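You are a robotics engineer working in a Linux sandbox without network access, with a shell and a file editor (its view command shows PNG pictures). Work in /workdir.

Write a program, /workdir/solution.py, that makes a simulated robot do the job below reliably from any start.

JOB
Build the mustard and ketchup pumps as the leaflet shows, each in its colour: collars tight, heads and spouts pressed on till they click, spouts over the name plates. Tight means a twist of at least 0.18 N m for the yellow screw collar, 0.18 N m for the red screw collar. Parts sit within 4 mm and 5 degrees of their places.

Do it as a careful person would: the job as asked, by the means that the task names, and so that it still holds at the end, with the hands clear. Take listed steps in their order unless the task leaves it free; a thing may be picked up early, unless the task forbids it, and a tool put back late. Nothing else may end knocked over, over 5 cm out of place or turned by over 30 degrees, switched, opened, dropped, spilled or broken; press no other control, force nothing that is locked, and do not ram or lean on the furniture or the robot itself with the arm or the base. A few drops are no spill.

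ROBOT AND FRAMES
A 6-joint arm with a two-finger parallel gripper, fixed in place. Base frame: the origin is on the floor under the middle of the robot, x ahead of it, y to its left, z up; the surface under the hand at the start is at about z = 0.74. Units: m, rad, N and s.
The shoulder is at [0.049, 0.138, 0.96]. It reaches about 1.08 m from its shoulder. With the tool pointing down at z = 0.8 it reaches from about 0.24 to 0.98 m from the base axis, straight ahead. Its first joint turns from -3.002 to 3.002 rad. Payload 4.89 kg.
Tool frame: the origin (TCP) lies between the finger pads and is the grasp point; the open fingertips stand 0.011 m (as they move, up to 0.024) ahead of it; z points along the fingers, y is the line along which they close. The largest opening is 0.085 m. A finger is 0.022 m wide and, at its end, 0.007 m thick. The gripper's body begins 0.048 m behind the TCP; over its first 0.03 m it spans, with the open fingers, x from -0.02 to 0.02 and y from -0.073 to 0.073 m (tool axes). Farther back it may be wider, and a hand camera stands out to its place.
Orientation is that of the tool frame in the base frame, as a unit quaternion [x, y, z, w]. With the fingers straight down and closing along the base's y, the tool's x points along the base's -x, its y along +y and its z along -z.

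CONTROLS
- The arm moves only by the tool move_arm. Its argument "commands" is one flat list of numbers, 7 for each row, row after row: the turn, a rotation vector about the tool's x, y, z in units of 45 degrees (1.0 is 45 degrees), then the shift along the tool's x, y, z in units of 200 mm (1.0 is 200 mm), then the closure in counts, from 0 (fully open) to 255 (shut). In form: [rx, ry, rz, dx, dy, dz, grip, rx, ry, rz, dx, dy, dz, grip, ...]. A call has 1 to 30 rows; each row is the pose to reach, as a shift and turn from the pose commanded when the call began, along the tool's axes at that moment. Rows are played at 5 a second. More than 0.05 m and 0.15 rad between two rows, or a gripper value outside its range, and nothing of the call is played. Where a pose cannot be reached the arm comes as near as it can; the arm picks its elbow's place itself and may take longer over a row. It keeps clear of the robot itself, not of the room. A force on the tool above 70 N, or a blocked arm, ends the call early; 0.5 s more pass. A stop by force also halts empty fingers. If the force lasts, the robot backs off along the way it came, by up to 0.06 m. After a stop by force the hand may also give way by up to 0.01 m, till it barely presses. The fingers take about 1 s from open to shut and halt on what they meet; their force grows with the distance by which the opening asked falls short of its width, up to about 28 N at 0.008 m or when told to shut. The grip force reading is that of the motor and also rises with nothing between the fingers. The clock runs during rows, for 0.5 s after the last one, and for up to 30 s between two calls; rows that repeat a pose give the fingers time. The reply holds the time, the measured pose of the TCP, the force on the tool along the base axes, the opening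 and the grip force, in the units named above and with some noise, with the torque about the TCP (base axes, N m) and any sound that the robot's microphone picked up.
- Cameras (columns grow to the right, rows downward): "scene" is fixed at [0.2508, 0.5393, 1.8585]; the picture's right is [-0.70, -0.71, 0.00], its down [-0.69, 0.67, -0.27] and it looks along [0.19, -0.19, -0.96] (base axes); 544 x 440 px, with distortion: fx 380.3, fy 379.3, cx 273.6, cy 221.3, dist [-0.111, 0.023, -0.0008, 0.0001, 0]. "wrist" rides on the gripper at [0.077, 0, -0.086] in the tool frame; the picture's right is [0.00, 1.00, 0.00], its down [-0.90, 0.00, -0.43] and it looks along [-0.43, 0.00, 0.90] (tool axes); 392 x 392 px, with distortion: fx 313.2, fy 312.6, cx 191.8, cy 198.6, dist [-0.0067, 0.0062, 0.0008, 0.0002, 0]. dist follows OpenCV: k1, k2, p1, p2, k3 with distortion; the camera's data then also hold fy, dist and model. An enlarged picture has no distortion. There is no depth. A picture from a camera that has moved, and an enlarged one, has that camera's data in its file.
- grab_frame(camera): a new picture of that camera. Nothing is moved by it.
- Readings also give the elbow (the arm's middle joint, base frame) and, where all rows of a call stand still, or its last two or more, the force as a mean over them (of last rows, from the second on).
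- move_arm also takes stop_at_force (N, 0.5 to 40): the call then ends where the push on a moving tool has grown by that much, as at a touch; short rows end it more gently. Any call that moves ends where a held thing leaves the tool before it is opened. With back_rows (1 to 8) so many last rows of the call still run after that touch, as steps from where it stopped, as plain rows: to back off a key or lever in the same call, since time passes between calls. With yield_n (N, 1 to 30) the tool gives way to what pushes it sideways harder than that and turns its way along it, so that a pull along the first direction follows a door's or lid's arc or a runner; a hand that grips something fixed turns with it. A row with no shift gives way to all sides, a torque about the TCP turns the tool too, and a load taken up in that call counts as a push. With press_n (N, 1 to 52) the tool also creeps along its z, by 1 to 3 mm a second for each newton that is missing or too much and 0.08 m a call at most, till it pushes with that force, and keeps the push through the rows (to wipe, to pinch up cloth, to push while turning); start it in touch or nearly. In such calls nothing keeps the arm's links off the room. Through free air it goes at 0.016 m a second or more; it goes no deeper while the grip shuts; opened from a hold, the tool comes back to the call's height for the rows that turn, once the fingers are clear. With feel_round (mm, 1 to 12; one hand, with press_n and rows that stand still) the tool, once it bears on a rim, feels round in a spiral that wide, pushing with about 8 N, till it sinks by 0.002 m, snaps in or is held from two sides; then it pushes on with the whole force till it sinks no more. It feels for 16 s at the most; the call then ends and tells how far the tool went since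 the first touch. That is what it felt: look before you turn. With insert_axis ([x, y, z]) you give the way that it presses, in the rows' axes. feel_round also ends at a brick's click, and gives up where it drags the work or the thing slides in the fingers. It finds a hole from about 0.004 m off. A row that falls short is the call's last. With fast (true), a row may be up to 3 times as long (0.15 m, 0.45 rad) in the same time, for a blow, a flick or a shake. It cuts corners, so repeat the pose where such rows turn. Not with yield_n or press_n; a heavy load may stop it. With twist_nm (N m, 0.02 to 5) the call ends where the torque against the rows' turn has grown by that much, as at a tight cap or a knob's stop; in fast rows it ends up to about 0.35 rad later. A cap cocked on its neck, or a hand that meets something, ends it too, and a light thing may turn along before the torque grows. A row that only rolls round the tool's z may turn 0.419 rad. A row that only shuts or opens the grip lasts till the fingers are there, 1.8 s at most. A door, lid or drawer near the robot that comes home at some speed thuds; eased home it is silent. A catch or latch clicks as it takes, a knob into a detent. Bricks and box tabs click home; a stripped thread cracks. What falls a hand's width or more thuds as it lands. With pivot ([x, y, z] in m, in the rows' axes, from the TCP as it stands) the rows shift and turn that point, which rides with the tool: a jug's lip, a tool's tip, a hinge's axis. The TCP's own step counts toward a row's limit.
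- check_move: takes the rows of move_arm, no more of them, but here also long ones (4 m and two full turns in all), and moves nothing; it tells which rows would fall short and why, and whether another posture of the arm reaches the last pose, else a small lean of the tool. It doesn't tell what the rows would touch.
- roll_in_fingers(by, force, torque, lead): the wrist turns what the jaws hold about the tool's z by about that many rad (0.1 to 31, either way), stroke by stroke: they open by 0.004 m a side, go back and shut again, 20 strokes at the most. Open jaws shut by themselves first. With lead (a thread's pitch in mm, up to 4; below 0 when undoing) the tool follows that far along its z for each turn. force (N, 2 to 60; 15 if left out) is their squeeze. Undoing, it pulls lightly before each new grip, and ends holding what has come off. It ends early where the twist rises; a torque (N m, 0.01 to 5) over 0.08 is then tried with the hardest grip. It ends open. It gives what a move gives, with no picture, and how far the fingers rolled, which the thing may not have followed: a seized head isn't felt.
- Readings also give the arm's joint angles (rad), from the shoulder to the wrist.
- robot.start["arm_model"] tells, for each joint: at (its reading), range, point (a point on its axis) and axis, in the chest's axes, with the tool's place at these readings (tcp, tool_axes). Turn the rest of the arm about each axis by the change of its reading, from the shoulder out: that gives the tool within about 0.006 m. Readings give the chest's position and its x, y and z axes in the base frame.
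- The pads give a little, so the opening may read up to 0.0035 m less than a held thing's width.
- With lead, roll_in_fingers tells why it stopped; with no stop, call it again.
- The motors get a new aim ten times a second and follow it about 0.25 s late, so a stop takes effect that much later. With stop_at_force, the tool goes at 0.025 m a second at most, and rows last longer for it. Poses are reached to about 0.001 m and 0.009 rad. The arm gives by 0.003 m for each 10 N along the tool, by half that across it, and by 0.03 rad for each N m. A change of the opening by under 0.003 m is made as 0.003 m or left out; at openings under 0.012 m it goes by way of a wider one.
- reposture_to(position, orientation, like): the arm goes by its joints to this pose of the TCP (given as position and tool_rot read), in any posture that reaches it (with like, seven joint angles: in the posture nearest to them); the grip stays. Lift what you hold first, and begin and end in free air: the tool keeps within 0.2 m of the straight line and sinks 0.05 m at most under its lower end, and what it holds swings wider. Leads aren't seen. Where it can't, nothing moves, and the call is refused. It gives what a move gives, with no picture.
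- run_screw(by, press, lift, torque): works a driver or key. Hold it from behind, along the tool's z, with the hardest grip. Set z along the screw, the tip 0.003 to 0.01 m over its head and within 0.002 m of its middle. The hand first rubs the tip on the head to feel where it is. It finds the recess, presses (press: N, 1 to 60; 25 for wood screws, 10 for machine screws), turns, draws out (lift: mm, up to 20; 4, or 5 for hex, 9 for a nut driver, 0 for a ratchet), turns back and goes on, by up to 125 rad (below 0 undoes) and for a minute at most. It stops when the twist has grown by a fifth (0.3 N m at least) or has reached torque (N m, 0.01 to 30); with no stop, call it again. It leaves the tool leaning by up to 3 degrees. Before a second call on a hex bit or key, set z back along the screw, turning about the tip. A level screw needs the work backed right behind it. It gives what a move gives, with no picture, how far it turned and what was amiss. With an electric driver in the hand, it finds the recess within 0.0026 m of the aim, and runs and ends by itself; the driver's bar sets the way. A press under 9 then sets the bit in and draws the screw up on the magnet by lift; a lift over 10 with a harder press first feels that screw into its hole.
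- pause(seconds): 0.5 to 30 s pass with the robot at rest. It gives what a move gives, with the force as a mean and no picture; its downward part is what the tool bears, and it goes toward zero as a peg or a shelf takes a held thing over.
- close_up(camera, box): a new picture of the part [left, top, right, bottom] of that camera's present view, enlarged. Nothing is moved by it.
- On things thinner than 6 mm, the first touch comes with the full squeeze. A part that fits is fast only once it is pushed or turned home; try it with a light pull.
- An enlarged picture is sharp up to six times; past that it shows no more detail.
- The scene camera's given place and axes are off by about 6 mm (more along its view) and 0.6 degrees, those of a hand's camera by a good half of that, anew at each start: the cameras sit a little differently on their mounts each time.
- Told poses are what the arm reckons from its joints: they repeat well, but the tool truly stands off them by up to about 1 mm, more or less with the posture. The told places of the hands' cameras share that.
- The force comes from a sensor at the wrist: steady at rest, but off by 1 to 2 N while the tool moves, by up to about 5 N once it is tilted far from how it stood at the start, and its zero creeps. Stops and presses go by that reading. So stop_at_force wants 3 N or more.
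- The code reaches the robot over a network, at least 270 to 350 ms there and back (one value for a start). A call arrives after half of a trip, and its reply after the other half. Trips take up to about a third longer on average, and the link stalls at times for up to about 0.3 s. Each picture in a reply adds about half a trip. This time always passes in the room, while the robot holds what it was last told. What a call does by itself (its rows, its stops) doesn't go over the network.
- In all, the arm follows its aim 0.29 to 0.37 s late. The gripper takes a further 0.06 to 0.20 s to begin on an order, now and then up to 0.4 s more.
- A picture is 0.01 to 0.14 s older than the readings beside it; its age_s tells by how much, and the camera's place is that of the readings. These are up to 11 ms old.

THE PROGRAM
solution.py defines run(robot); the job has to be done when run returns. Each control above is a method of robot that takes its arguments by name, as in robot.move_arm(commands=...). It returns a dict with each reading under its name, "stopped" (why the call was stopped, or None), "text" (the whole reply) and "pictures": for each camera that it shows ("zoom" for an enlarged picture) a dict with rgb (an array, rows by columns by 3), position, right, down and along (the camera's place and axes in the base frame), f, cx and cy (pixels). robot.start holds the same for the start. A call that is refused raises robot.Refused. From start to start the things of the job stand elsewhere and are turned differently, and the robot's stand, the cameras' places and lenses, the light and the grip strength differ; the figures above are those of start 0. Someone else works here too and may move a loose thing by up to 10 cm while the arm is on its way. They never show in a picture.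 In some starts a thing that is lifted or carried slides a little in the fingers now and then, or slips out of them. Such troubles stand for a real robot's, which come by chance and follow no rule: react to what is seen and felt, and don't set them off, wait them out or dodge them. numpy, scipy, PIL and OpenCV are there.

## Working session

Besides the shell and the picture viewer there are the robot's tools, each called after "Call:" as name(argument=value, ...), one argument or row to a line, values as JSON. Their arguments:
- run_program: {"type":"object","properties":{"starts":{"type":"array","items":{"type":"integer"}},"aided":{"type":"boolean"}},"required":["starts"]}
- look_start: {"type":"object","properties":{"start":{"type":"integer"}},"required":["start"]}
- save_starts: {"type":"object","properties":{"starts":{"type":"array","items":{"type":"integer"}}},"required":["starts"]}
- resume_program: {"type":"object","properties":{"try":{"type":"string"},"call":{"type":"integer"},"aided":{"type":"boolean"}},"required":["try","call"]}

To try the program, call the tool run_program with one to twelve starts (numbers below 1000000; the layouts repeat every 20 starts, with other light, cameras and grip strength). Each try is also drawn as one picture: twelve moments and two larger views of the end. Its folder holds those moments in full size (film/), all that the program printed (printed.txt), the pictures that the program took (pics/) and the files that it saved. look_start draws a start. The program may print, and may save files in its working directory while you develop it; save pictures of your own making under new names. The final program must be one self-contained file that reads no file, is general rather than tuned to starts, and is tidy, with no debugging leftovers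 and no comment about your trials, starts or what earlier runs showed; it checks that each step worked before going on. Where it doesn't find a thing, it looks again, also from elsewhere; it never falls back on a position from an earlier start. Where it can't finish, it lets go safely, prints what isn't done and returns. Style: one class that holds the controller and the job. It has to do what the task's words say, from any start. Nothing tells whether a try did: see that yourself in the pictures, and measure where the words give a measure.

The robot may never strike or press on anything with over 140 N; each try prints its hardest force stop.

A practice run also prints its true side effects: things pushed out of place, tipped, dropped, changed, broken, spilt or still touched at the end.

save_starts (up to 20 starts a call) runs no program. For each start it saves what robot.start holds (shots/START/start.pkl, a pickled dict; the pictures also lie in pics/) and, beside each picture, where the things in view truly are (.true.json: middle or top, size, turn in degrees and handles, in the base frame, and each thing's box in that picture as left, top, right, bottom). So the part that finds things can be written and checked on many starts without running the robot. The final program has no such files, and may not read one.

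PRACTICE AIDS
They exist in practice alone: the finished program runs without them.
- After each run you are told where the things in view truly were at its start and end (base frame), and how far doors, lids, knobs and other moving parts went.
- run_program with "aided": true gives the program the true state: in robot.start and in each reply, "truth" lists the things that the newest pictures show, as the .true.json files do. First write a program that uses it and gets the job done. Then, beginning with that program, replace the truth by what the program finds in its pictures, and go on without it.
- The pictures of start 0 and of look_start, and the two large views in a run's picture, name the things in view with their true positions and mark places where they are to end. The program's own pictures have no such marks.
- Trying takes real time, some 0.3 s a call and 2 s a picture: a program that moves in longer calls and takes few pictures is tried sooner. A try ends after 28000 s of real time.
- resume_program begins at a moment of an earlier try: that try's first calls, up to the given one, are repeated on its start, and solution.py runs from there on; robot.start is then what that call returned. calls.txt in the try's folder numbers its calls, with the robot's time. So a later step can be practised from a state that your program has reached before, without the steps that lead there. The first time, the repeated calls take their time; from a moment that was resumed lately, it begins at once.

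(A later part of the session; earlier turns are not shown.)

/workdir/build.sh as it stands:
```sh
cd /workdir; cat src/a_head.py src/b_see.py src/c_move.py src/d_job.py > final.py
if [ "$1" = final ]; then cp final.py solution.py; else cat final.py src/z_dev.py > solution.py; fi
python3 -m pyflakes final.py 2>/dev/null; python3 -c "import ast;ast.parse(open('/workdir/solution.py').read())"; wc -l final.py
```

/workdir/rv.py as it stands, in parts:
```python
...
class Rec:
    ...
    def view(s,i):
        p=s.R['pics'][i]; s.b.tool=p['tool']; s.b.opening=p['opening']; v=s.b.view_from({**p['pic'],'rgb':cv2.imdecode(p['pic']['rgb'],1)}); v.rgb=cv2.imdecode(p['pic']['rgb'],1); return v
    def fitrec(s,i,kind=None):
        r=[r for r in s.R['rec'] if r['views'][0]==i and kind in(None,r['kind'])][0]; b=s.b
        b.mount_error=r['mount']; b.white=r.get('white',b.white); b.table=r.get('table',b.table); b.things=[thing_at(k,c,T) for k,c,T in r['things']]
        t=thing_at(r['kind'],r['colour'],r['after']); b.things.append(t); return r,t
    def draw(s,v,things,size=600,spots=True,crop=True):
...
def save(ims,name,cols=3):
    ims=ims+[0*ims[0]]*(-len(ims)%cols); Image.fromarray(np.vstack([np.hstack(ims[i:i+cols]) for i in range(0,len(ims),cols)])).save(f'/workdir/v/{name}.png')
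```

```bash
cd /workdir && for f in runs/029_start*/log.txt; do echo == $f; awk '/STEP spout/{p=1} p' $f | grep -E "STEP|NOTE|reply|fit spout|fit plate" | cut -c1-230; done | head -150
```

```text
== runs/029_start13/log.txt
[232 482s 857r] STEP spout yellow
[238 494s 873r]   fit spout v53 m=0.60 paint=0.61  d [-0.   -0.24 -0.  ] [ 0.11 -0.32  1.43] truth_err [ 1.01 -0.79 -1.89] yaw 1.1 tilt 1.3/2 
[241 499s 878r]   fit spout v54 m=0.80 paint=0.79  d [-0.2  -0.15  0.  ] [-0.13 -0.15 -0.53] truth_err [ 0.67 -0.65 -1.94] yaw 0.5 tilt 1.4/2 
[246 508s 893r]   fit spout v55 m=0.52 paint=0.77 hand d [-0.49 -0.82 -0.47] [-0.29  0.11  0.75] truth_err [ 0.89 -0.36 -2.06] yaw 1.2 tilt 0.5/1 
[246 508s 893r]   fit spout v55 m=0.58 paint=0.75 hand d [-0.11 -0.92 -1.1 ] [-0.41 -0.05  0.92] truth_err [ 0.99 -0.57 -1.29] yaw 1.0 tilt 0.4/1 
[246 508s 894r]   fit plate v55 m=0.62 paint=0.71  d [ 0.17  0.88 -0.01] [-0.08  0.01  0.06] truth_err [ 0.79 -0.14 -1.92] yaw 0.6 tilt 0.3/0 
[250 516s 909r]    reply move_arm stopped: stopped in row 8: the force on the tool changed by as much a heard: None F [-0.5, -0.8, 0.2] p [0.6206, 0.2844, 0.887] w 0.0176 
[253 519s 917r] NOTE in hole ([0.621, 0.305, 0.87], 177.0, 1) [178.0, 177.0, 179.0] tool [620.5 284.3 887. ] -106.3
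[254 521s 922r]    reply move_arm stopped: stopped in row 4: the force on the tool changed by as much a heard: snap F [0.0, -0.1, -1.6] p [0.6209, 0.285, 0.8847] w 0.0176 
[256 523s 925r] NOTE pressed ([0.621, 0.305, 0.869], 177.0, 0) [178.0, 177.0, 179.0] tool [621.  284.9 884.7] -106.3
[261 528s 935r]   fit spout v58 m=0.76 paint=0.81  d [-0.31 -0.11  0.3 ] [ 0.16 -0.22 -0.78] truth_err [ 0.61 -1.28 -2.21] yaw 0.0 tilt 0.3/0 
[263 530s 938r] NOTE released ([0.621, 0.305, 0.869], 177.0, 0) [178.0, 177.0, 179.0] tool [625.9 304.2 962.4] -106.3
[269 547s 968r] NOTE gripped ([0.621, 0.305, 0.869], 177.0, 0) [178.0, 177.0, 179.0] tool [620.3 280.8 888.5] -92.8
[270 550s 973r]    reply move_arm stopped:  heard: pop F [-0.5, -0.4, 2.9] p [0.6206, 0.2803, 0.8894] w 0.018 
[272 551s 978r] NOTE twist 4 [0.07, 0.04, 0.02] ([0.621, 0.304, 0.87], 180.0, 0) [178.0, 178.0, 179.0] tool [620.6 280.3 889.4] -89.1
[275 555s 989r] NOTE twist 8 [-0.02, 0.0, 0.0] ([0.619, 0.305, 0.87], -176.0, 0) [178.0, 178.0, 179.0] tool [620.3 280.8 889.4] -84.9
[279 560s 997r] NOTE after twist ([0.619, 0.305, 0.869], -178.0, 3) [178.0, 178.0, 179.0] tool [619.1 280.5 968. ] -84.9
[279 560s 997r] STEP spout red
[285 573s 1019r]   fit spout v64 m=0.69 paint=0.76  d [ 0.72  0.56 -0.  ] [ 0.54 -0.4  -0.62] truth_err [ 1.77 -0.41 -1.9 ] yaw -0.5 tilt 1.6/2 
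[288 578s 1025r]   fit spout v65 m=0.64 paint=0.77  d [ 0.4  -0.27  0.01] [-0.26  0.06 -0.1 ] truth_err [ 2.21 -0.47 -1.87] yaw -0.6 tilt 1.4/2 
[294 590s 1048r]   fit spout v66 m=0.64 paint=0.76 hand d [-0.25  0.6   0.17] [ 0.04 -1.05  1.25] truth_err [ 1.28 -1.74 -2.14] yaw 0.3 tilt 1.1/1 
[294 590s 1049r]   fit plate v66 m=0.60 paint=0.83  d [-0.22 -1.36 -0.04] [ 0.05  0.01 -0.21] truth_err [ 0.9  -0.62 -1.21] yaw -0.0 tilt 0.8/0 
[298 598s 1065r]    reply move_arm stopped: stopped in row 8: the force on the tool changed by as much a heard: None F [0.0, -0.9, 0.5] p [0.5127, 0.2874, 0.8884] w 0.018 
[301 600s 1073r] NOTE in hole ([0.514, 0.308, 0.871], 179.0, 1) [178.0, 178.0, 179.0] tool [512.6 287.4 888.5] 104.6
[302 602s 1080r]    reply move_arm stopped: stopped in row 4: the force on the tool changed by as much a heard: snap F [-0.8, -0.3, -2.1] p [0.5134, 0.2878, 0.8854] w 0.018 
[304 604s 1084r] NOTE pressed ([0.514, 0.308, 0.872], 179.0, 0) [178.0, 178.0, 179.0] tool [512.9 287.3 885.9] 104.8
[309 610s 1095r]   fit spout v69 m=0.68 paint=0.85  d [-0.17 -0.02  0.75] [-0.02  0.07 -0.51] truth_err [ 1.16 -1.47 -1.67] yaw 0.0 tilt 0.3/0 
[311 612s 1098r] NOTE released ([0.514, 0.308, 0.869], 178.0, 0) [178.0, 178.0, 179.0] tool [507.1 305.8 963.7] 104.9
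[317 628s 1123r] NOTE gripped ([0.515, 0.308, 0.869], 178.0, 0) [178.0, 178.0, 178.0] tool [514.5 283.1 887.2] 103.1
[318 630s 1129r]    reply move_arm stopped:  heard: pop F [-0.8, -0.1, -0.4] p [0.5138, 0.2837, 0.8871] w 0.0176 
[320 631s 1134r] NOTE twist 4 [0.02, -0.05, 0.0] ([0.513, 0.309, 0.869], -178.0, 0) [178.0, 178.0, 180.0] tool [513.8 283.7 887.1] 107.0
[323 635s 1146r] NOTE twist 8 [0.05, -0.02, -0.03] ([0.512, 0.308, 0.869], -174.0, 0) [178.0, 178.0, 180.0] tool [514.4 283.  887.2] 110.8
[324 637s 1149r]    reply move_arm stopped:  heard: snap F [-0.5, -0.1, -0.4] p [0.5144, 0.283, 0.8872] w 0.0317 
[327 640s 1153r] NOTE after twist ([0.512, 0.308, 0.869], -174.0, 0) [178.0, 178.0, 180.0] tool [514.6 283.1 966.9] 110.8
== runs/029_start4/log.txt
[264 590s 1064r] STEP spout yellow
[272 608s 1088r]   fit spout v61 m=0.76 paint=0.72  d [ 0.07 -0.03 -0.  ] [ 0.22 -0.29  1.47] truth_err [ 1.   -1.6  -1.87] yaw 1.0 tilt 1.3/2 
[275 613s 1094r]   fit spout v62 m=0.89 paint=0.80  d [-0.16 -0.    0.  ] [-0.09 -0.08 -0.3 ] truth_err [ 0.79 -1.42 -1.9 ] yaw 0.7 tilt 1.4/2 
[282 626s 1116r]   fit spout v63 m=0.39 paint=0.67 hand d [-0.76  0.79 -0.36] [-0.01 -0.87 -0.02] truth_err [ 0.24 -1.63 -2.19] yaw 3.6 tilt 0.7/1 
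[282 626s 1116r]   fit spout v63 m=0.49 paint=0.72 hand d [-1.29  1.1   0.49] [ 0.05 -0.83  0.36] truth_err [-0.11 -1.7  -3.19] yaw 3.3 tilt 0.7/1 
[282 626s 1117r]   fit spout v63 m=0.43 paint=0.62 hand d [ 5.32  0.12 -1.79] [ -1.28 -15.93   0.67] truth_err [ 5.6  -2.05  6.8 ] yaw 2.2 tilt 15.8/1 
[282 626s 1117r]   fit plate v63 m=0.75 paint=0.77  d [-1.01 -0.38  0.01] [ 0.01 -0.04 -0.18] truth_err [-1.11 -1.52 -2.09] yaw -0.5 tilt 0.9/0 
[286 634s 1131r]    reply move_arm stopped: stopped in row 8: the force on the tool changed by as much a heard: None F [1.5, -0.1, 1.6] p [0.6355, 0.1812, 0.8872] w 0.0175 
[289 636s 1139r] NOTE in hole ([0.616, 0.181, 0.87], -93.0, 1) [-90.0, -91.0, -90.0] tool [635.5 181.2 887.2] -15.0
[290 639s 1144r]    reply move_arm stopped: stopped in row 3: the force on the tool changed by as much a heard: snap F [1.3, 0.2, 2.6] p [0.6357, 0.1811, 0.8858] w 0.0175 
[292 640s 1149r] NOTE pressed ([0.616, 0.181, 0.869], -93.0, 0) [-90.0, -91.0, -90.0] tool [635.8 181.1 885.9] -14.9
[297 646s 1159r]   fit spout v66 m=0.79 paint=0.76  d [ 0.05 -0.19  0.35] [ 0.09  0.29 -2.57] truth_err [ 0.06 -0.98 -2.79] yaw 0.1 tilt 0.0/0 
[299 648s 1162r] NOTE released ([0.616, 0.181, 0.869], -93.0, 0) [-90.0, -91.0, -90.0] tool [615.  186.9 962. ] -14.9
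[305 665s 1191r] NOTE gripped ([0.616, 0.18, 0.869], -93.0, 0) [-90.0, -90.0, -90.0] tool [639.2 179.3 886. ] -18.1
[306 667s 1197r]    reply move_arm stopped:  heard: pop F [1.3, 1.1, 0.9] p [0.6391, 0.1788, 0.8861] w 0.0175 
[308 668s 1204r] NOTE twist 4 [0.0, 0.17, 0.0] ([0.615, 0.178, 0.869], -89.0, 0) [-90.0, -89.0, -90.0] tool [639.1 178.8 886.1] -13.9
[311 672s 1216r] NOTE twist 8 [-0.02, 0.11, 0.02] ([0.616, 0.177, 0.869], -85.0, 0) [-90.0, -88.0, -90.0] tool [639.1 179.  885.9] -9.6
[312 674s 1220r]    reply move_arm stopped:  heard: snap F [0.8, 0.4, 0.3] p [0.6391, 0.179, 0.8859] w 0.0315 
[315 677s 1223r] NOTE after twist ([0.616, 0.177, 0.869], -86.0, 0) [-90.0, -88.0, -90.0] tool [639.5 179.  965.8] -9.6
[315 677s 1223r] STEP spout red
[322 694s 1245r]   fit spout v72 m=0.59 paint=0.72  d [ 0.08  1.55 -0.01] [ 0.76 -0.36 -0.32] truth_err [ 0.89 -0.48 -1.93] yaw 0.3 tilt 1.2/2 
[325 699s 1252r]   fit spout v73 m=0.64 paint=0.70  d [0.51 0.42 0.02] [ 0.02 -0.08 -0.28] truth_err [ 1.34  0.04 -1.95] yaw 0.0 tilt 1.3/2 
[332 711s 1273r]   fit spout v74 m=0.58 paint=0.89 hand d [-0.43 -0.55 -0.28] [ 0.47 -1.23  0.89] truth_err [ 0.36 -0.68 -1.47] yaw -0.4 tilt 1.4/0 
[332 711s 1273r]   fit plate v74 m=0.57 paint=0.92  d [-0.14 -0.03 -0.02] [-0.01  0.   -0.21] truth_err [ 0.12 -0.55 -1.81] yaw -0.5 tilt 0.2/0 
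[336 719s 1285r]    reply move_arm stopped: stopped in row 8: the force on the tool changed by as much a heard: None F [1.4, 0.6, 2.4] p [0.6343, 0.0739, 0.8884] w 0.0178 
[339 722s 1292r] NOTE in hole ([0.615, 0.075, 0.871], -90.0, 1) [-90.0, -88.0, -90.0] tool [634.2  74.  888.5] -164.5
[340 724s 1297r]    reply move_arm stopped: stopped in row 4: the force on the tool changed by as much a heard: snap F [1.2, 0.7, -0.1] p [0.6348, 0.074, 0.8854] w 0.0178 
[342 725s 1300r] NOTE pressed ([0.615, 0.075, 0.872], -90.0, 1) [-90.0, -88.0, -90.0] tool [634.8  74.1 886.1] -164.5
[347 731s 1308r]   fit spout v77 m=0.62 paint=0.82  d [-0.03  0.11  0.08] [ 0.14 -0.21  0.02] truth_err [ 0.79 -1.03 -1.79] yaw -0.4 tilt 0.3/0 
[349 734s 1310r] NOTE released ([0.615, 0.076, 0.869], -90.0, 0) [-90.0, -88.0, -90.0] tool [616.2  68.  963.6] -164.5
[355 749s 1337r] NOTE gripped ([0.615, 0.075, 0.869], -90.0, 0) [-90.0, -88.0, -90.0] tool [639.4  74.7 886.8] -165.6
[356 752s 1342r]    reply move_arm stopped:  heard: pop F [1.0, 1.1, 0.8] p [0.6387, 0.0749, 0.887] w 0.0175 
[358 753s 1346r] NOTE twist 4 [-0.05, 0.1, 0.02] ([0.615, 0.073, 0.869], -87.0, 0) [-90.0, -88.0, -89.0] tool [638.7  74.9 887. ] -161.4
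[361 757s 1357r] NOTE twist 8 [-0.01, 0.14, 0.02] ([0.615, 0.072, 0.869], -83.0, 0) [-90.0, -88.0, -89.0] tool [638.6  75.2 886.9] -157.3
[362 759s 1361r]    reply move_arm stopped:  heard: snap F [0.9, 0.0, 0.5] p [0.6386, 0.0751, 0.8869] w 0.0315 
[365 762s 1365r] NOTE after twist ([0.615, 0.072, 0.869], -83.0, 0) [-90.0, -88.0, -89.0] tool [638.6  75.  966.8] -157.3
== runs/029_start5/log.txt
[295 645s 1119r] STEP spout yellow
[302 664s 1141r]   fit spout v69 m=0.74 paint=0.67  d [-0.35  0.06 -0.01] [ 0.22 -0.21  1.64] truth_err [-0.84 -0.22 -1.84] yaw 1.1 tilt 1.4/2 
[305 669s 1147r]   fit spout v70 m=0.77 paint=0.74  d [-0.18 -0.45  0.01] [-0.12 -0.11 -0.35] truth_err [-1.1  -0.45 -1.88] yaw 0.8 tilt 1.5/2 
[313 686s 1178r]   fit spout v71 m=0.67 paint=0.76 hand d [ 0.02 -0.36  0.03] [-0.09 -0.21  1.15] truth_err [-1.13  0.45 -2.17] yaw 1.2 tilt 0.4/0 
[313 686s 1178r]   fit plate v71 m=0.70 paint=0.68  d [-0.16 -0.77 -0.08] [ 0.07 -0.02 -0.17] truth_err [-1.33 -0.1  -1.68] yaw 0.2 tilt 0.6/0 
[317 693s 1192r]    reply move_arm stopped: stopped in row 8: the force on the tool changed by as much a heard: None F [-1.0, -0.1, 1.8] p [0.4174, 0.3049, 0.8877] w 0.0177 
[320 696s 1199r] NOTE in hole ([0.413, 0.287, 0.87], -20.0, 0) [-19.0, -19.0, -18.0] tool [417.4 304.9 887.7] 57.6
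[321 698s 1206r]    reply move_arm stopped: stopped in row 4: the force on the tool changed by as much a heard: snap F [-0.2, 0.5, 2.5] p [0.4171, 0.3044, 0.8861] w 0.0177 
[323 699s 1211r] NOTE pressed ([0.412, 0.287, 0.869], -20.0, 0) [-19.0, -19.0, -18.0] tool [416.9 304.8 886.5] 57.5
[328 705s 1223r]   fit spout v74 m=0.80 paint=0.77  d [ 0.05 -0.07  0.2 ] [-0.16  0.12 -0.78] truth_err [-0.5  -0.13 -1.99] yaw 0.5 tilt 0.1/0 
[330 707s 1225r] NOTE released ([0.412, 0.287, 0.869], -20.0, 0) [-19.0, -19.0, -18.0] tool [405.4 287.3 963.6] 57.4
[336 722s 1252r] NOTE gripped ([0.412, 0.287, 0.869], -19.0, 0) [-19.0, -19.0, -18.0] tool [419.4 308.6 889.2] 70.6
[337 725s 1257r]    reply move_arm stopped:  heard: pop F [0.5, -0.2, 0.8] p [0.419, 0.308, 0.8892] w 0.0179 
[339 726s 1262r] NOTE twist 4 [0.04, -0.02, 0.0] ([0.412, 0.286, 0.869], -17.0, 0) [-19.0, -19.0, -18.0] tool [419.1 308.  889.2] 74.1
[342 730s 1272r] NOTE twist 8 [-0.04, -0.06, 0.01] ([0.414, 0.286, 0.869], -12.0, 1) [-19.0, -19.0, -18.0] tool [419.2 309.  889. ] 78.7
[343 732s 1275r]    reply move_arm stopped:  heard: snap F [-0.9, 0.5, -0.4] p [0.4191, 0.3091, 0.8885] w 0.0325 
[346 734s 1278r] NOTE after twist ([0.415, 0.287, 0.869], -13.0, 0) [-19.0, -19.0, -18.0] tool [418.7 309.  968.4] 78.8
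[346 734s 1278r] STEP spout red
[353 749s 1296r]   fit spout v80 m=0.72 paint=0.75  d [0.5 0.  0. ] [-0.16  0.07 -0.32] truth_err [ 0.64 -0.24 -1.72] yaw 0.1 tilt 0.8/2 
[356 754s 1302r]   fit spout v81 m=0.62 paint=0.58  d [ 0.36 -0.25  0.01] [-0.19  0.12  0.03] truth_err [ 1.08 -0.38 -1.67] yaw 0.1 tilt 0.8/2 
[363 767s 1322r]   fit spout v82 m=0.60 paint=0.63 hand d [-0.34  0.36 -0.53] [ 0.   -0.41  0.19] truth_err [-0.7   0.85 -1.37] yaw 0.2 tilt 0.5/1 
[363 767s 1322r]   fit plate v82 m=0.48 paint=0.42  d [-0.16 -0.12 -0.02] [-0.01  0.01  0.17] truth_err [-0.98 -0.21  0.78] yaw -0.4 tilt 1.8/0 
[367 775s 1336r]    reply move_arm stopped: stopped in row 8: the force on the tool changed by as much a heard: None F [-0.1, 0.2, 1.0] p [0.5222, 0.2797, 0.8891] w 0.0177 
[370 777s 1343r] NOTE in hole ([0.512, 0.252, 0.87], -19.0, 1) [-19.0, -19.0, -19.0] tool [522.2 279.6 889.1] -123.5
[371 780s 1348r]    reply move_arm stopped: stopped in row 4: the force on the tool changed by as much a heard: snap F [0.4, 0.2, 1.7] p [0.5232, 0.2798, 0.8877] w 0.0177 
[373 781s 1352r] NOTE pressed ([0.512, 0.253, 0.869], -19.0, 0) [-19.0, -19.0, -19.0] tool [523.2 279.8 887.7] -123.5
[378 786s 1361r]   fit spout v85 m=0.69 paint=0.86  d [-0.25  0.16  0.45] [-0.35 -0.17  0.06] truth_err [ 0.02  0.75 -1.07] yaw 0.4 tilt 0.5/0 
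[380 788s 1363r] NOTE released ([0.512, 0.253, 0.869], -19.0, 0) [-19.0, -19.0, -19.0] tool [537.7 302.8 962.6] -123.5
[386 802s 1386r] NOTE gripped ([0.512, 0.253, 0.869], -19.0, 0) [-19.0, -19.0, -19.0] tool [519.4 275.7 887.2] -123.5
[387 804s 1391r]    reply move_arm stopped:  heard: pop F [-0.5, 0.0, 3.1] p [0.5193, 0.2757, 0.8886] w 0.0177 
[389 806s 1396r] NOTE twist 4 [-0.03, 0.0, 0.01] ([0.514, 0.252, 0.87], -15.0, 1) [-19.0, -19.0, -18.0] tool [519.4 275.7 888.6] -119.6
[392 809s 1407r] NOTE twist 8 [-0.07, -0.09, 0.01] ([0.515, 0.252, 0.87], -11.0, 0) [-19.0, -19.0, -18.0] tool [519.2 275.9 888.6] -115.7
[396 814s 1414r] NOTE after twist ([0.515, 0.251, 0.869], -12.0, 3) [-19.0, -19.0, -18.0] tool [519.  276.2 966.8] -115.7
== runs/029_start9/log.txt
[347 716s 1247r] STEP spout yellow
[354 729s 1264r]   fit spout v74 m=0.55 paint=0.75  d [ 0.22 -0.46 -0.02] [-0.36 -0.46  1.29] truth_err [ 1.53 -0.1  -1.96] yaw 0.6 tilt 1.6/2 
[357 734s 1270r]   fit spout v75 m=0.65 paint=0.76  d [ 0.25 -0.06  0.03] [ 0.1   0.08 -0.17] truth_err [ 1.84 -0.16 -1.9 ] yaw 0.4 tilt 1.5/2 
[364 746s 1289r]   fit spout v76 m=0.60 paint=0.89 hand d [-0.68  0.56 -0.4 ] [-0.13 -1.16 -0.52] truth_err [ 0.44  0.4  -2.83] yaw -0.7 tilt 1.1/1 
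[364 746s 1289r]   fit plate v76 m=0.71 paint=0.88  d [ 0.09 -0.09 -0.  ] [ 0.01  0.01 -0.11] truth_err [ 0.09  0.15 -1.32] yaw -0.6 tilt 0.1/0 
[368 754s 1301r]    reply move_arm stopped: stopped in row 8: the force on the tool changed by as much a heard: None F [-0.1, 0.6, 0.6] p [0.7529, 0.1933, 0.8877] w 0.0181 
[371 757s 1308r] NOTE in hole ([0.733, 0.193, 0.871], -90.0, 2) [-90.0, -91.0, -90.0] tool [752.8 193.3 887.7] 164.1
[372 759s 1314r]    reply move_arm stopped: stopped in row 4: the force on the tool changed by as much a heard: snap F [-0.6, 0.8, 2.2] p [0.7527, 0.1937, 0.8863] w 0.0176 
[374 761s 1319r] NOTE pressed ([0.733, 0.193, 0.869], -90.0, 0) [-90.0, -91.0, -90.0] tool [752.7 193.7 886.3] 164.1
[379 766s 1328r]   fit spout v79 m=0.71 paint=0.88  d [-0.07  0.19  0.04] [-0.25 -0.01  0.35] truth_err [ 1.23  0.37 -1.68] yaw 0.0 tilt 0.6/0 
[381 769s 1331r] NOTE released ([0.733, 0.193, 0.869], -90.0, 0) [-90.0, -91.0, -90.0] tool [733.8 198.7 962.9] 164.1
[390 792s 1365r] NOTE gripped ([0.733, 0.194, 0.869], -90.0, 0) [-90.0, -91.0, -90.0] tool [757.1 192.9 887.8] -15.1
[391 794s 1371r]    reply move_arm stopped:  heard: pop F [0.0, -0.5, 2.6] p [0.757, 0.1932, 0.8877] w 0.0176 
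[393 796s 1376r] NOTE twist 4 [-0.05, -0.2, -0.02] ([0.733, 0.193, 0.869], -87.0, 0) [-90.0, -90.0, -90.0] tool [756.9 193.2 887.7] -11.0
[396 799s 1388r] NOTE twist 8 [0.04, -0.13, 0.01] ([0.734, 0.191, 0.869], -83.0, 0) [-90.0, -90.0, -90.0] tool [757.1 193.4 887.7] -7.3
[397 802s 1392r]    reply move_arm stopped:  heard: snap F [-0.6, -0.4, 0.4] p [0.757, 0.1937, 0.8868] w 0.0323 
[400 804s 1396r] NOTE after twist ([0.734, 0.191, 0.869], -83.0, 0) [-90.0, -90.0, -90.0] tool [756.2 194.2 966.8] -6.8
[400 804s 1396r] STEP spout red
[407 820s 1416r]   fit spout v85 m=0.61 paint=0.70  d [ 0.14  1.32 -0.02] [ 1.01 -0.36 -0.75] truth_err [ 0.26  0.81 -1.97] yaw -0.1 tilt 1.5/2 
[410 825s 1424r]   fit spout v86 m=0.66 paint=0.74  d [ 0.46 -0.08  0.02] [-0.08  0.12 -0.1 ] truth_err [ 0.79  0.83 -1.89] yaw -0.2 tilt 1.4/2 
[417 837s 1446r]   fit spout v87 m=0.52 paint=0.89 hand d [-0.37  0.22 -0.18] [-0.01  0.1  -0.35] truth_err [ 1.08  0.9  -1.58] yaw -2.3 tilt 0.2/2 
[417 837s 1446r]   fit plate v87 m=0.63 paint=0.87  d [ 0.69 -0.1  -0.03] [-0.    0.08  0.12] truth_err [ 0.6   0.89 -1.94] yaw -0.3 tilt 0.9/0 
[421 845s 1462r]    reply move_arm stopped: stopped in row 8: the force on the tool changed by as much a heard: None F [-0.5, 0.5, 0.8] p [0.7531, 0.0868, 0.8881] w 0.0176 
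[424 847s 1470r] NOTE in hole ([0.733, 0.088, 0.871], -88.0, 2) [-90.0, -90.0, -90.0] tool [753.   86.8 888.1] -165.8
[425 850s 1477r]    reply move_arm stopped: stopped in row 4: the force on the tool changed by as much a heard: snap F [-0.1, 1.2, 0.9] p [0.7523, 0.0866, 0.8868] w 0.0176 
[427 851s 1481r] NOTE pressed ([0.733, 0.087, 0.869], -87.0, 0) [-90.0, -90.0, -90.0] tool [752.3  86.8 886.9] -165.0
[432 857s 1491r]   fit spout v90 m=0.51 paint=0.81  d [-0.23  0.42 -0.64] [-0.45 -0.3   2.16] truth_err [ 1.56  0.91 -2.14] yaw -0.6 tilt 1.2/0 
[434 859s 1494r] NOTE released ([0.732, 0.087, 0.869], -87.0, 0) [-90.0, -90.0, -90.0] tool [732.5  81.4 962.9] -165.1
[440 874s 1520r] NOTE gripped ([0.732, 0.089, 0.869], -88.0, 0) [-90.0, -90.0, -91.0] tool [757.8  89.8 887.9] -162.6
[443 878s 1531r] NOTE twist 4 [-0.11, -0.24, -0.36] ([0.732, 0.086, 0.869], -85.0, 1) [-90.0, -90.0, -88.0] tool [757.2  88.5 887.9] -159.3
[446 882s 1541r] NOTE twist 8 [-0.01, -0.16, -0.33] ([0.732, 0.087, 0.87], -85.0, 1) [-90.0, -90.0, -88.0] tool [757.6  89.5 888. ] -154.7
[450 887s 1548r] NOTE after twist ([0.731, 0.087, 0.869], -87.0, 0) [-90.0, -90.0, -90.0] tool [762.2  94.5 966.1] -153.8
```

```bash
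cd /workdir && for r in runs/028_start*/log.txt runs/024_start*/log.txt; do echo == $r; awk '/STEP spout/{p=1} p' $r | grep -E "fit spout|insert" | cut -c1-200 | tail -n 12; done | head -130
```

```text
== runs/028_start42/log.txt
[393 920s 1353r]   fit spout v73 m=0.67 paint=0.76  d [-0.16  0.73  0.  ] [ 0.29 -0.08  1.18]  
[396 925s 1358r]   fit spout v74 m=0.77 paint=0.88  d [-0.06 -0.2   0.01] [-0.16 -0.26 -0.99]  
[403 939s 1376r]   fit spout v75 m=0.62 paint=0.89 hand d [-1.41  0.14 -0.48] [-0.63 -1.28  0.24]  
[410 952s 1396r]  insert True [0 0] dz -1.1 w 18.0
[414 956s 1401r]   fit spout v76 m=0.80 paint=0.89  d [ 0.1  -0.13  0.37] [-0.28 -0.03  4.57]  
[421 974s 1419r]   fit spout v77 m=0.71 paint=0.77  d [-0.67  0.93 -0.01] [ 0.21 -0.08 -0.89]  
[424 979s 1422r]   fit spout v78 m=0.79 paint=0.85  d [-0.18  0.05 -0.  ] [ 0.3  -0.06  0.46]  
[432 995s 1441r]   fit spout v79 m=0.69 paint=0.85 hand d [-1.07  0.33 -0.53] [-0.02 -1.03 -0.62]  
[439 1007s 1468r]  insert True [0 0] dz -0.3 w 18.0
[443 1012s 1476r]   fit spout v80 m=0.82 paint=0.86  d [0.32 0.06 0.34] [-0.1   0.05  0.82]  
== runs/028_start43/log.txt
[404 958s 1334r]   fit spout v79 m=0.66 paint=0.71  d [-0.39 -0.05  0.  ] [-0.06 -0.04  0.44]  
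[407 963s 1339r]   fit spout v80 m=0.72 paint=0.78  d [-0.13 -0.17  0.  ] [-0.06 -0.24 -0.4 ]  
[412 972s 1348r]   fit spout v81 m=0.63 paint=0.85 hand d [0.44 0.16 0.18] [ 0.44 -0.18  0.99]  
[417 982s 1364r]  insert True [0 0] dz -5.1 w 18.0
[421 986s 1369r]   fit spout v82 m=0.81 paint=0.81  d [-0.57 -0.03  1.93] [-0.3  -0.22 -1.37]  
[429 1009s 1390r]   fit spout v83 m=0.65 paint=0.69  d [-0.    0.44 -0.02] [ 0.46 -0.1   1.42]  
[432 1014s 1393r]   fit spout v84 m=0.67 paint=0.79  d [-0.27  0.08  0.  ] [ 0.2  -0.27 -1.15]  
[440 1034s 1409r]   fit spout v85 m=0.65 paint=0.88 hand d [0.38 0.04 0.15] [ 0.17 -0.33  1.6 ]  
[447 1047s 1430r]  insert True [0 0] dz -5.0 w 18.0
[451 1051s 1435r]   fit spout v86 m=0.81 paint=0.78  d [-0.5   0.23  2.03] [-0.3  -0.24 -1.93]  
== runs/028_start44/log.txt
[436 957s 1412r]   fit spout v79 m=0.62 paint=0.36 hand d [0.07 0.11 0.05] [-0.01  0.2  -0.05]  
[440 964s 1422r]  insert False [-0.  -1.2] dz 33.1 w 18.0
[443 967s 1426r]   fit spout v80 m=0.57 paint=0.37 hand d [ 0.6  -0.2   0.17] [-0.05  0.62 -0.13]  
[449 977s 1437r]  insert False [2.2 0. ] dz 33.8 w 18.0
[452 980s 1441r]   fit spout v81 m=0.62 paint=0.38 hand d [-0.3  -0.13 -0.25] [ 0.15 -0.29  0.12]  
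[456 987s 1453r]  insert False [0.  2.2] dz 33.9 w 18.0
[459 990s 1458r]   fit spout v82 m=0.62 paint=0.39 hand d [ 0.09  0.02 -0.09] [-0.1   0.37 -0.11]  
[465 1000s 1473r]  insert False [-2.2  0. ] dz 33.8 w 18.0
[468 1003s 1477r]   fit spout v83 m=0.61 paint=0.37 hand d [-0.3  -0.13 -0.24] [ 0.21 -0.21  0.08]  
[472 1010s 1488r]  insert False [-0.  -2.2] dz 33.7 w 18.0
[485 1035s 1521r]   fit spout v84 m=0.13 paint=0.26  d [0.79 0.38 0.01] [-0.41  0.04  0.11]  
[505 1098s 1637r]   fit spout v88 m=0.45 paint=0.63  d [ 0.32 -0.08  0.  ] [-0.    0.    0.13]  
== runs/028_start45/log.txt
== runs/028_start46/log.txt
[455 967s 1415r]   fit spout v81 m=0.70 paint=0.74  d [-0.17 -0.27  0.  ] [-0.08 -0.04  1.6 ]  
[458 972s 1419r]   fit spout v82 m=0.75 paint=0.82  d [-0.28 -0.24  0.  ] [-0.3  -0.02 -1.  ]  
[466 990s 1435r]   fit spout v83 m=0.71 paint=0.81 hand d [1.65 0.57 1.23] [-0.22 -0.94 -0.92]  
[472 1001s 1454r]  insert True [0 0] dz -2.1 w 17.9
[476 1005s 1459r]   fit spout v84 m=0.80 paint=0.82  d [-0.48 -0.06  0.49] [-0.1  -0.18  0.42]  
[482 1019s 1474r]   fit spout v85 m=0.67 paint=0.72  d [ 0.16  0.34 -0.02] [0.57 0.02 1.08]  
[485 1024s 1479r]   fit spout v86 m=0.77 paint=0.77  d [-0.15 -0.39  0.  ] [ 0.09 -0.3  -0.58]  
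[490 1034s 1490r]   fit spout v87 m=0.70 paint=0.88 hand d [0.83 0.08 0.61] [ 0.39 -0.28  0.03]  
[495 1044s 1510r]  insert True [0 0] dz -2.2 w 17.9
[499 1048s 1516r]   fit spout v88 m=0.84 paint=0.88  d [-0.22  0.29  0.19] [-0.31 -0.07  0.07]  
== runs/028_start47/log.txt
[373 829s 1227r]   fit spout v72 m=0.62 paint=0.42  d [-0.15 -1.16 -0.01] [ 0.   -0.07  0.42]  
[376 834s 1231r]   fit spout v73 m=0.60 paint=0.30  d [ 0.21 -0.25  0.04] [0.03 0.11 0.33]  
[382 845s 1241r]   fit spout v74 m=0.57 paint=0.23 hand d [ 0.   -0.6  -0.07] [0.31 0.26 0.14]  
[389 856s 1264r]  insert True [0 0] dz -0.5 w 17.9
[393 860s 1269r]   fit spout v75 m=0.64 paint=0.61  d [ 0.05 -0.19  0.03] [ 0.    0.04 -0.59]  
[399 872s 1281r]   fit spout v76 m=0.52 paint=0.35  d [-0.44 -0.38 -0.01] [ 0.03 -0.05 -0.07]  
[402 878s 1285r]   fit spout v77 m=0.62 paint=0.35  d [0.12 0.17 0.01] [ 0.07  0.09 -0.04]  
[407 886s 1295r]   fit spout v78 m=0.41 paint=0.29 hand d [ 0.26 -1.04  0.5 ] [ 0.07 -0.13  0.5 ]  
[407 886s 1295r]   fit spout v78 m=0.42 paint=0.33 hand d [ 0.68 -0.16 -2.91] [-1.13  1.1   0.47]  
[407 886s 1296r]   fit spout v78 m=0.44 paint=0.33 hand d [ 8.85 -0.29 -7.04] [-1.7   4.45  0.86]  
[414 899s 1320r]  insert True [0 0] dz -0.9 w 17.9
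[418 904s 1326r]   fit spout v79 m=0.56 paint=0.57  d [-0.09  0.06  0.46] [-0.08 -0.17 -1.31]  
== runs/028_start48/log.txt
[397 888s 1328r]   fit spout v75 m=0.70 paint=0.69  d [-0.19  1.08 -0.01] [ 0.03 -0.49  1.73]  
[400 894s 1332r]   fit spout v76 m=0.79 paint=0.73  d [-0.3   0.15  0.01] [-0.15 -0.27 -0.34]  
[406 904s 1345r]   fit spout v77 m=0.73 paint=0.50 hand d [-1.21 -0.54 -0.62] [-0.45  0.02  0.78]  
[413 916s 1366r]  insert True [0 0] dz -2.2 w 18.0
[417 920s 1372r]   fit spout v78 m=0.75 paint=0.87  d [ 0.01 -0.32  0.35] [ 0.15  0.32 -1.37]  
[425 942s 1394r]   fit spout v79 m=0.65 paint=0.71  d [-0.39  1.34 -0.01] [ 0.07 -0.19  0.83]  
[428 947s 1397r]   fit spout v80 m=0.76 paint=0.82  d [-0.11  0.2  -0.01] [ 0.21 -0.12 -0.79]  
[436 967s 1416r]   fit spout v81 m=0.69 paint=0.84 hand d [-0.87 -0.96 -0.28] [ 0.2  -0.7   1.03]  
[443 979s 1436r]  insert True [0 0] dz -3.0 w 18.0
[447 983s 1443r]   fit spout v82 m=0.83 paint=0.82  d [-0.58 -0.16  1.17] [-0.08 -0.35 -1.92]  
== runs/028_start49/log.txt
[833 1762s 2705r]   fit spout v148 m=0.58 paint=0.88  d [-0.52  0.19 -0.06] [ 0.55 -0.48 -0.53]  
[836 1767s 2709r]   fit spout v149 m=0.68 paint=0.89  d [0.66 0.13 0.03] [ 0.38  0.   -0.08]  
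[840 1772s 2721r]   fit spout v150 m=0.64 paint=0.95 hand d [-0.18 -0.53  0.3 ] [ 0.03 -0.61 -0.18]  
[865 1848s 2867r]   fit spout v154 m=0.51 paint=0.65  d [ 0.26 -0.01  0.  ] [-0.    0.   -0.17]  
[871 1864s 2888r]   fit spout v157 m=0.67 paint=0.75  d [-0.22  0.18 -0.04] [-0.33 -0.51 -0.07]  
[874 1870s 2894r]   fit spout v158 m=0.71 paint=0.75  d [ 0.13 -0.1  -0.06] [-0.3   0.28 -0.04]  
[880 1880s 2908r]   fit spout v159 m=0.59 paint=0.94 hand d [-0.22 -0.47  0.37] [ 0.06  0.55 -0.62]  
[884 1888s 2921r]  insert True [0 0] dz 0.4 w 18.0
[888 1892s 2928r]   fit spout v160 m=0.51 paint=0.92  d [ 0.01 -0.35  0.38] [ 0.81 -0.01 -0.11]  
[894 1912s 2953r]   fit spout v161 m=0.48 paint=0.94  d [-0.32  0.01 -0.05] [ 0.49 -0.34 -0.09]  
[897 1918s 2958r]   fit spout v162 m=0.65 paint=0.95  d [0.8  0.47 0.06] [ 0.36  0.11 -0.  ]  
[901 1923s 2967r]   fit spout v163 m=0.56 paint=0.97 hand d [ 0.07 -0.59  0.09] [ 0.19 -0.47 -1.27]  
== runs/024_start20/log.txt
[512 1064s 1490r]  insert False [0.  1.2] dz 33.7 w 18.1
[515 1068s 1497r]   fit spout v90 m=0.65 paint=0.66 hand d [0.26 0.01 0.06] [-0.02  0.11  0.09]  
[521 1076s 1516r]  insert False [-1.2  0. ] dz 34.1 w 18.1
[524 1079s 1522r]   fit spout v91 m=0.67 paint=0.63 hand d [-0.05  0.19 -0.26] [-0.01  0.12  0.06]  
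[528 1086s 1537r]  insert False [-0.  -1.2] dz 34.5 w 18.1
[531 1089s 1542r]   fit spout v92 m=0.65 paint=0.63 hand d [ 0.02 -0.07 -0.11] [0.   0.09 0.08]  
[537 1097s 1557r]  insert False [2.2 0. ] dz 34.2 w 18.1
[540 1100s 1563r]   fit spout v93 m=0.38 paint=0.73 hand d [-0.14  0.2  -0.21] [0.01 0.03 0.12]  
[540 1100s 1564r]   fit spout v93 m=0.41 paint=0.76 hand d [-0.03  0.22 -0.24] [ 0.18 -2.01  0.94]  
[540 1100s 1564r]   fit spout v93 m=0.40 paint=0.57 hand d [ 4.83 -0.35 -3.14] [  3.19 -20.76   3.62]  
[545 1110s 1583r]  insert True [0.  2.2] dz 2.5 w 18.1
[549 1114s 1591r]   fit spout v94 m=0.54 paint=0.91  d [ 0.01 -0.03 -0.03] [ 0.03 -0.27 -3.44]  
== runs/024_start21/log.txt
[458 1028s 1390r]   fit spout v87 m=0.71 paint=0.86 hand d [0.07 0.04 0.04] [ 0.02 -0.12 -0.17]  
[464 1037s 1403r]  insert False [0.  1.2] dz 33.9 w 18.0
[467 1040s 1407r]   fit spout v88 m=0.70 paint=0.89 hand d [-0.24  0.03 -0.08] [ 0.06 -0.31 -0.05]  
[471 1048s 1425r]  insert True [-1.2  0. ] dz 0.2 w 18.0
[475 1053s 1431r]   fit spout v89 m=0.74 paint=0.91  d [-0.18  0.15  0.06] [-0.24  0.11  0.41]  
[481 1068s 1453r]   fit spout v90 m=0.60 paint=0.45  d [-0.07  0.93  0.  ] [ 0.07  0.03 -0.36]  
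[484 1073s 1459r]   fit spout v91 m=0.71 paint=0.47  d [0.13 0.22 0.02] [0.04 0.16 0.13]  
[489 1082s 1475r]   fit spout v92 m=0.63 paint=0.78 hand d [-0.3   0.13 -0.68] [-0.02  0.25  0.06]  
[495 1091s 1495r]  insert False [0 0] dz 33.5 w 18.0
[498 1094s 1501r]   fit spout v93 m=0.73 paint=0.76 hand d [ 0.12 -0.29 -0.15] [-0.06  0.04 -0.06]  
[504 1105s 1526r]  insert True [0 0] dz -0.2 w 18.0
[508 1109s 1533r]   fit spout v94 m=0.72 paint=0.73  d [-0.39  0.04  0.15] [0.08 0.02 0.27]  
== runs/024_start28/log.txt
== runs/024_start33/log.txt
[399 947s 1299r]   fit spout v79 m=0.72 paint=0.55  d [-0.32 -0.76  0.01] [-0.48 -0.15  0.03]  
[402 952s 1304r]   fit spout v80 m=0.76 paint=0.45  d [0.2  0.29 0.01] [0.   0.04 0.21]  
[408 962s 1317r]   fit spout v81 m=0.45 paint=0.72 hand d [0.06 1.35 0.16] [ 0.16 -0.15  0.25]  
[408 962s 1317r]   fit spout v81 m=0.57 paint=0.84 hand d [-1.33  1.27  1.68] [ 0.19 -1.89  1.04]  
[412 971s 1333r]  insert True [0 0] dz -6.3 w 18.1
[416 975s 1339r]   fit spout v82 m=0.70 paint=0.92  d [ 0.1  -0.26  2.48] [ 0.49  0.31 -1.23]  
[423 992s 1354r]   fit spout v83 m=0.61 paint=0.66  d [-0.23  0.16 -0.  ] [ 0.03 -0.04 -0.01]  
[426 997s 1357r]   fit spout v84 m=0.74 paint=0.64  d [-0.25 -0.25  0.  ] [-0.05 -0.06 -0.29]  
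[434 1012s 1375r]   fit spout v85 m=0.61 paint=0.70 hand d [-0.41  0.83 -0.69] [0.2  0.33 0.23]  
[440 1023s 1393r]  insert True [0 0] dz -6.4 w 18.1
[444 1028s 1399r]   fit spout v86 m=0.75 paint=0.73  d [ 0.12 -0.38  3.09] [0.72 0.42 0.07]  
```

```bash
cd /workdir && sh build.sh && cat > t40.py <<'E'
exec(open('rv.py').read())
ims=[]
for run,i in (('029_start4',63),('029_start9',87),('028_start42',75),('029_start5',71),('029_start5',82),('028_start48',81)):
    R=Rec(run); r,t=R.fitrec(i,'spout'); v=R.view(i)
    ims.append(R.draw(v,[t],size=520,spots=False,crop=False))
save(ims,'a')
E
python3 t40.py
```

```text
1428 final.py
```

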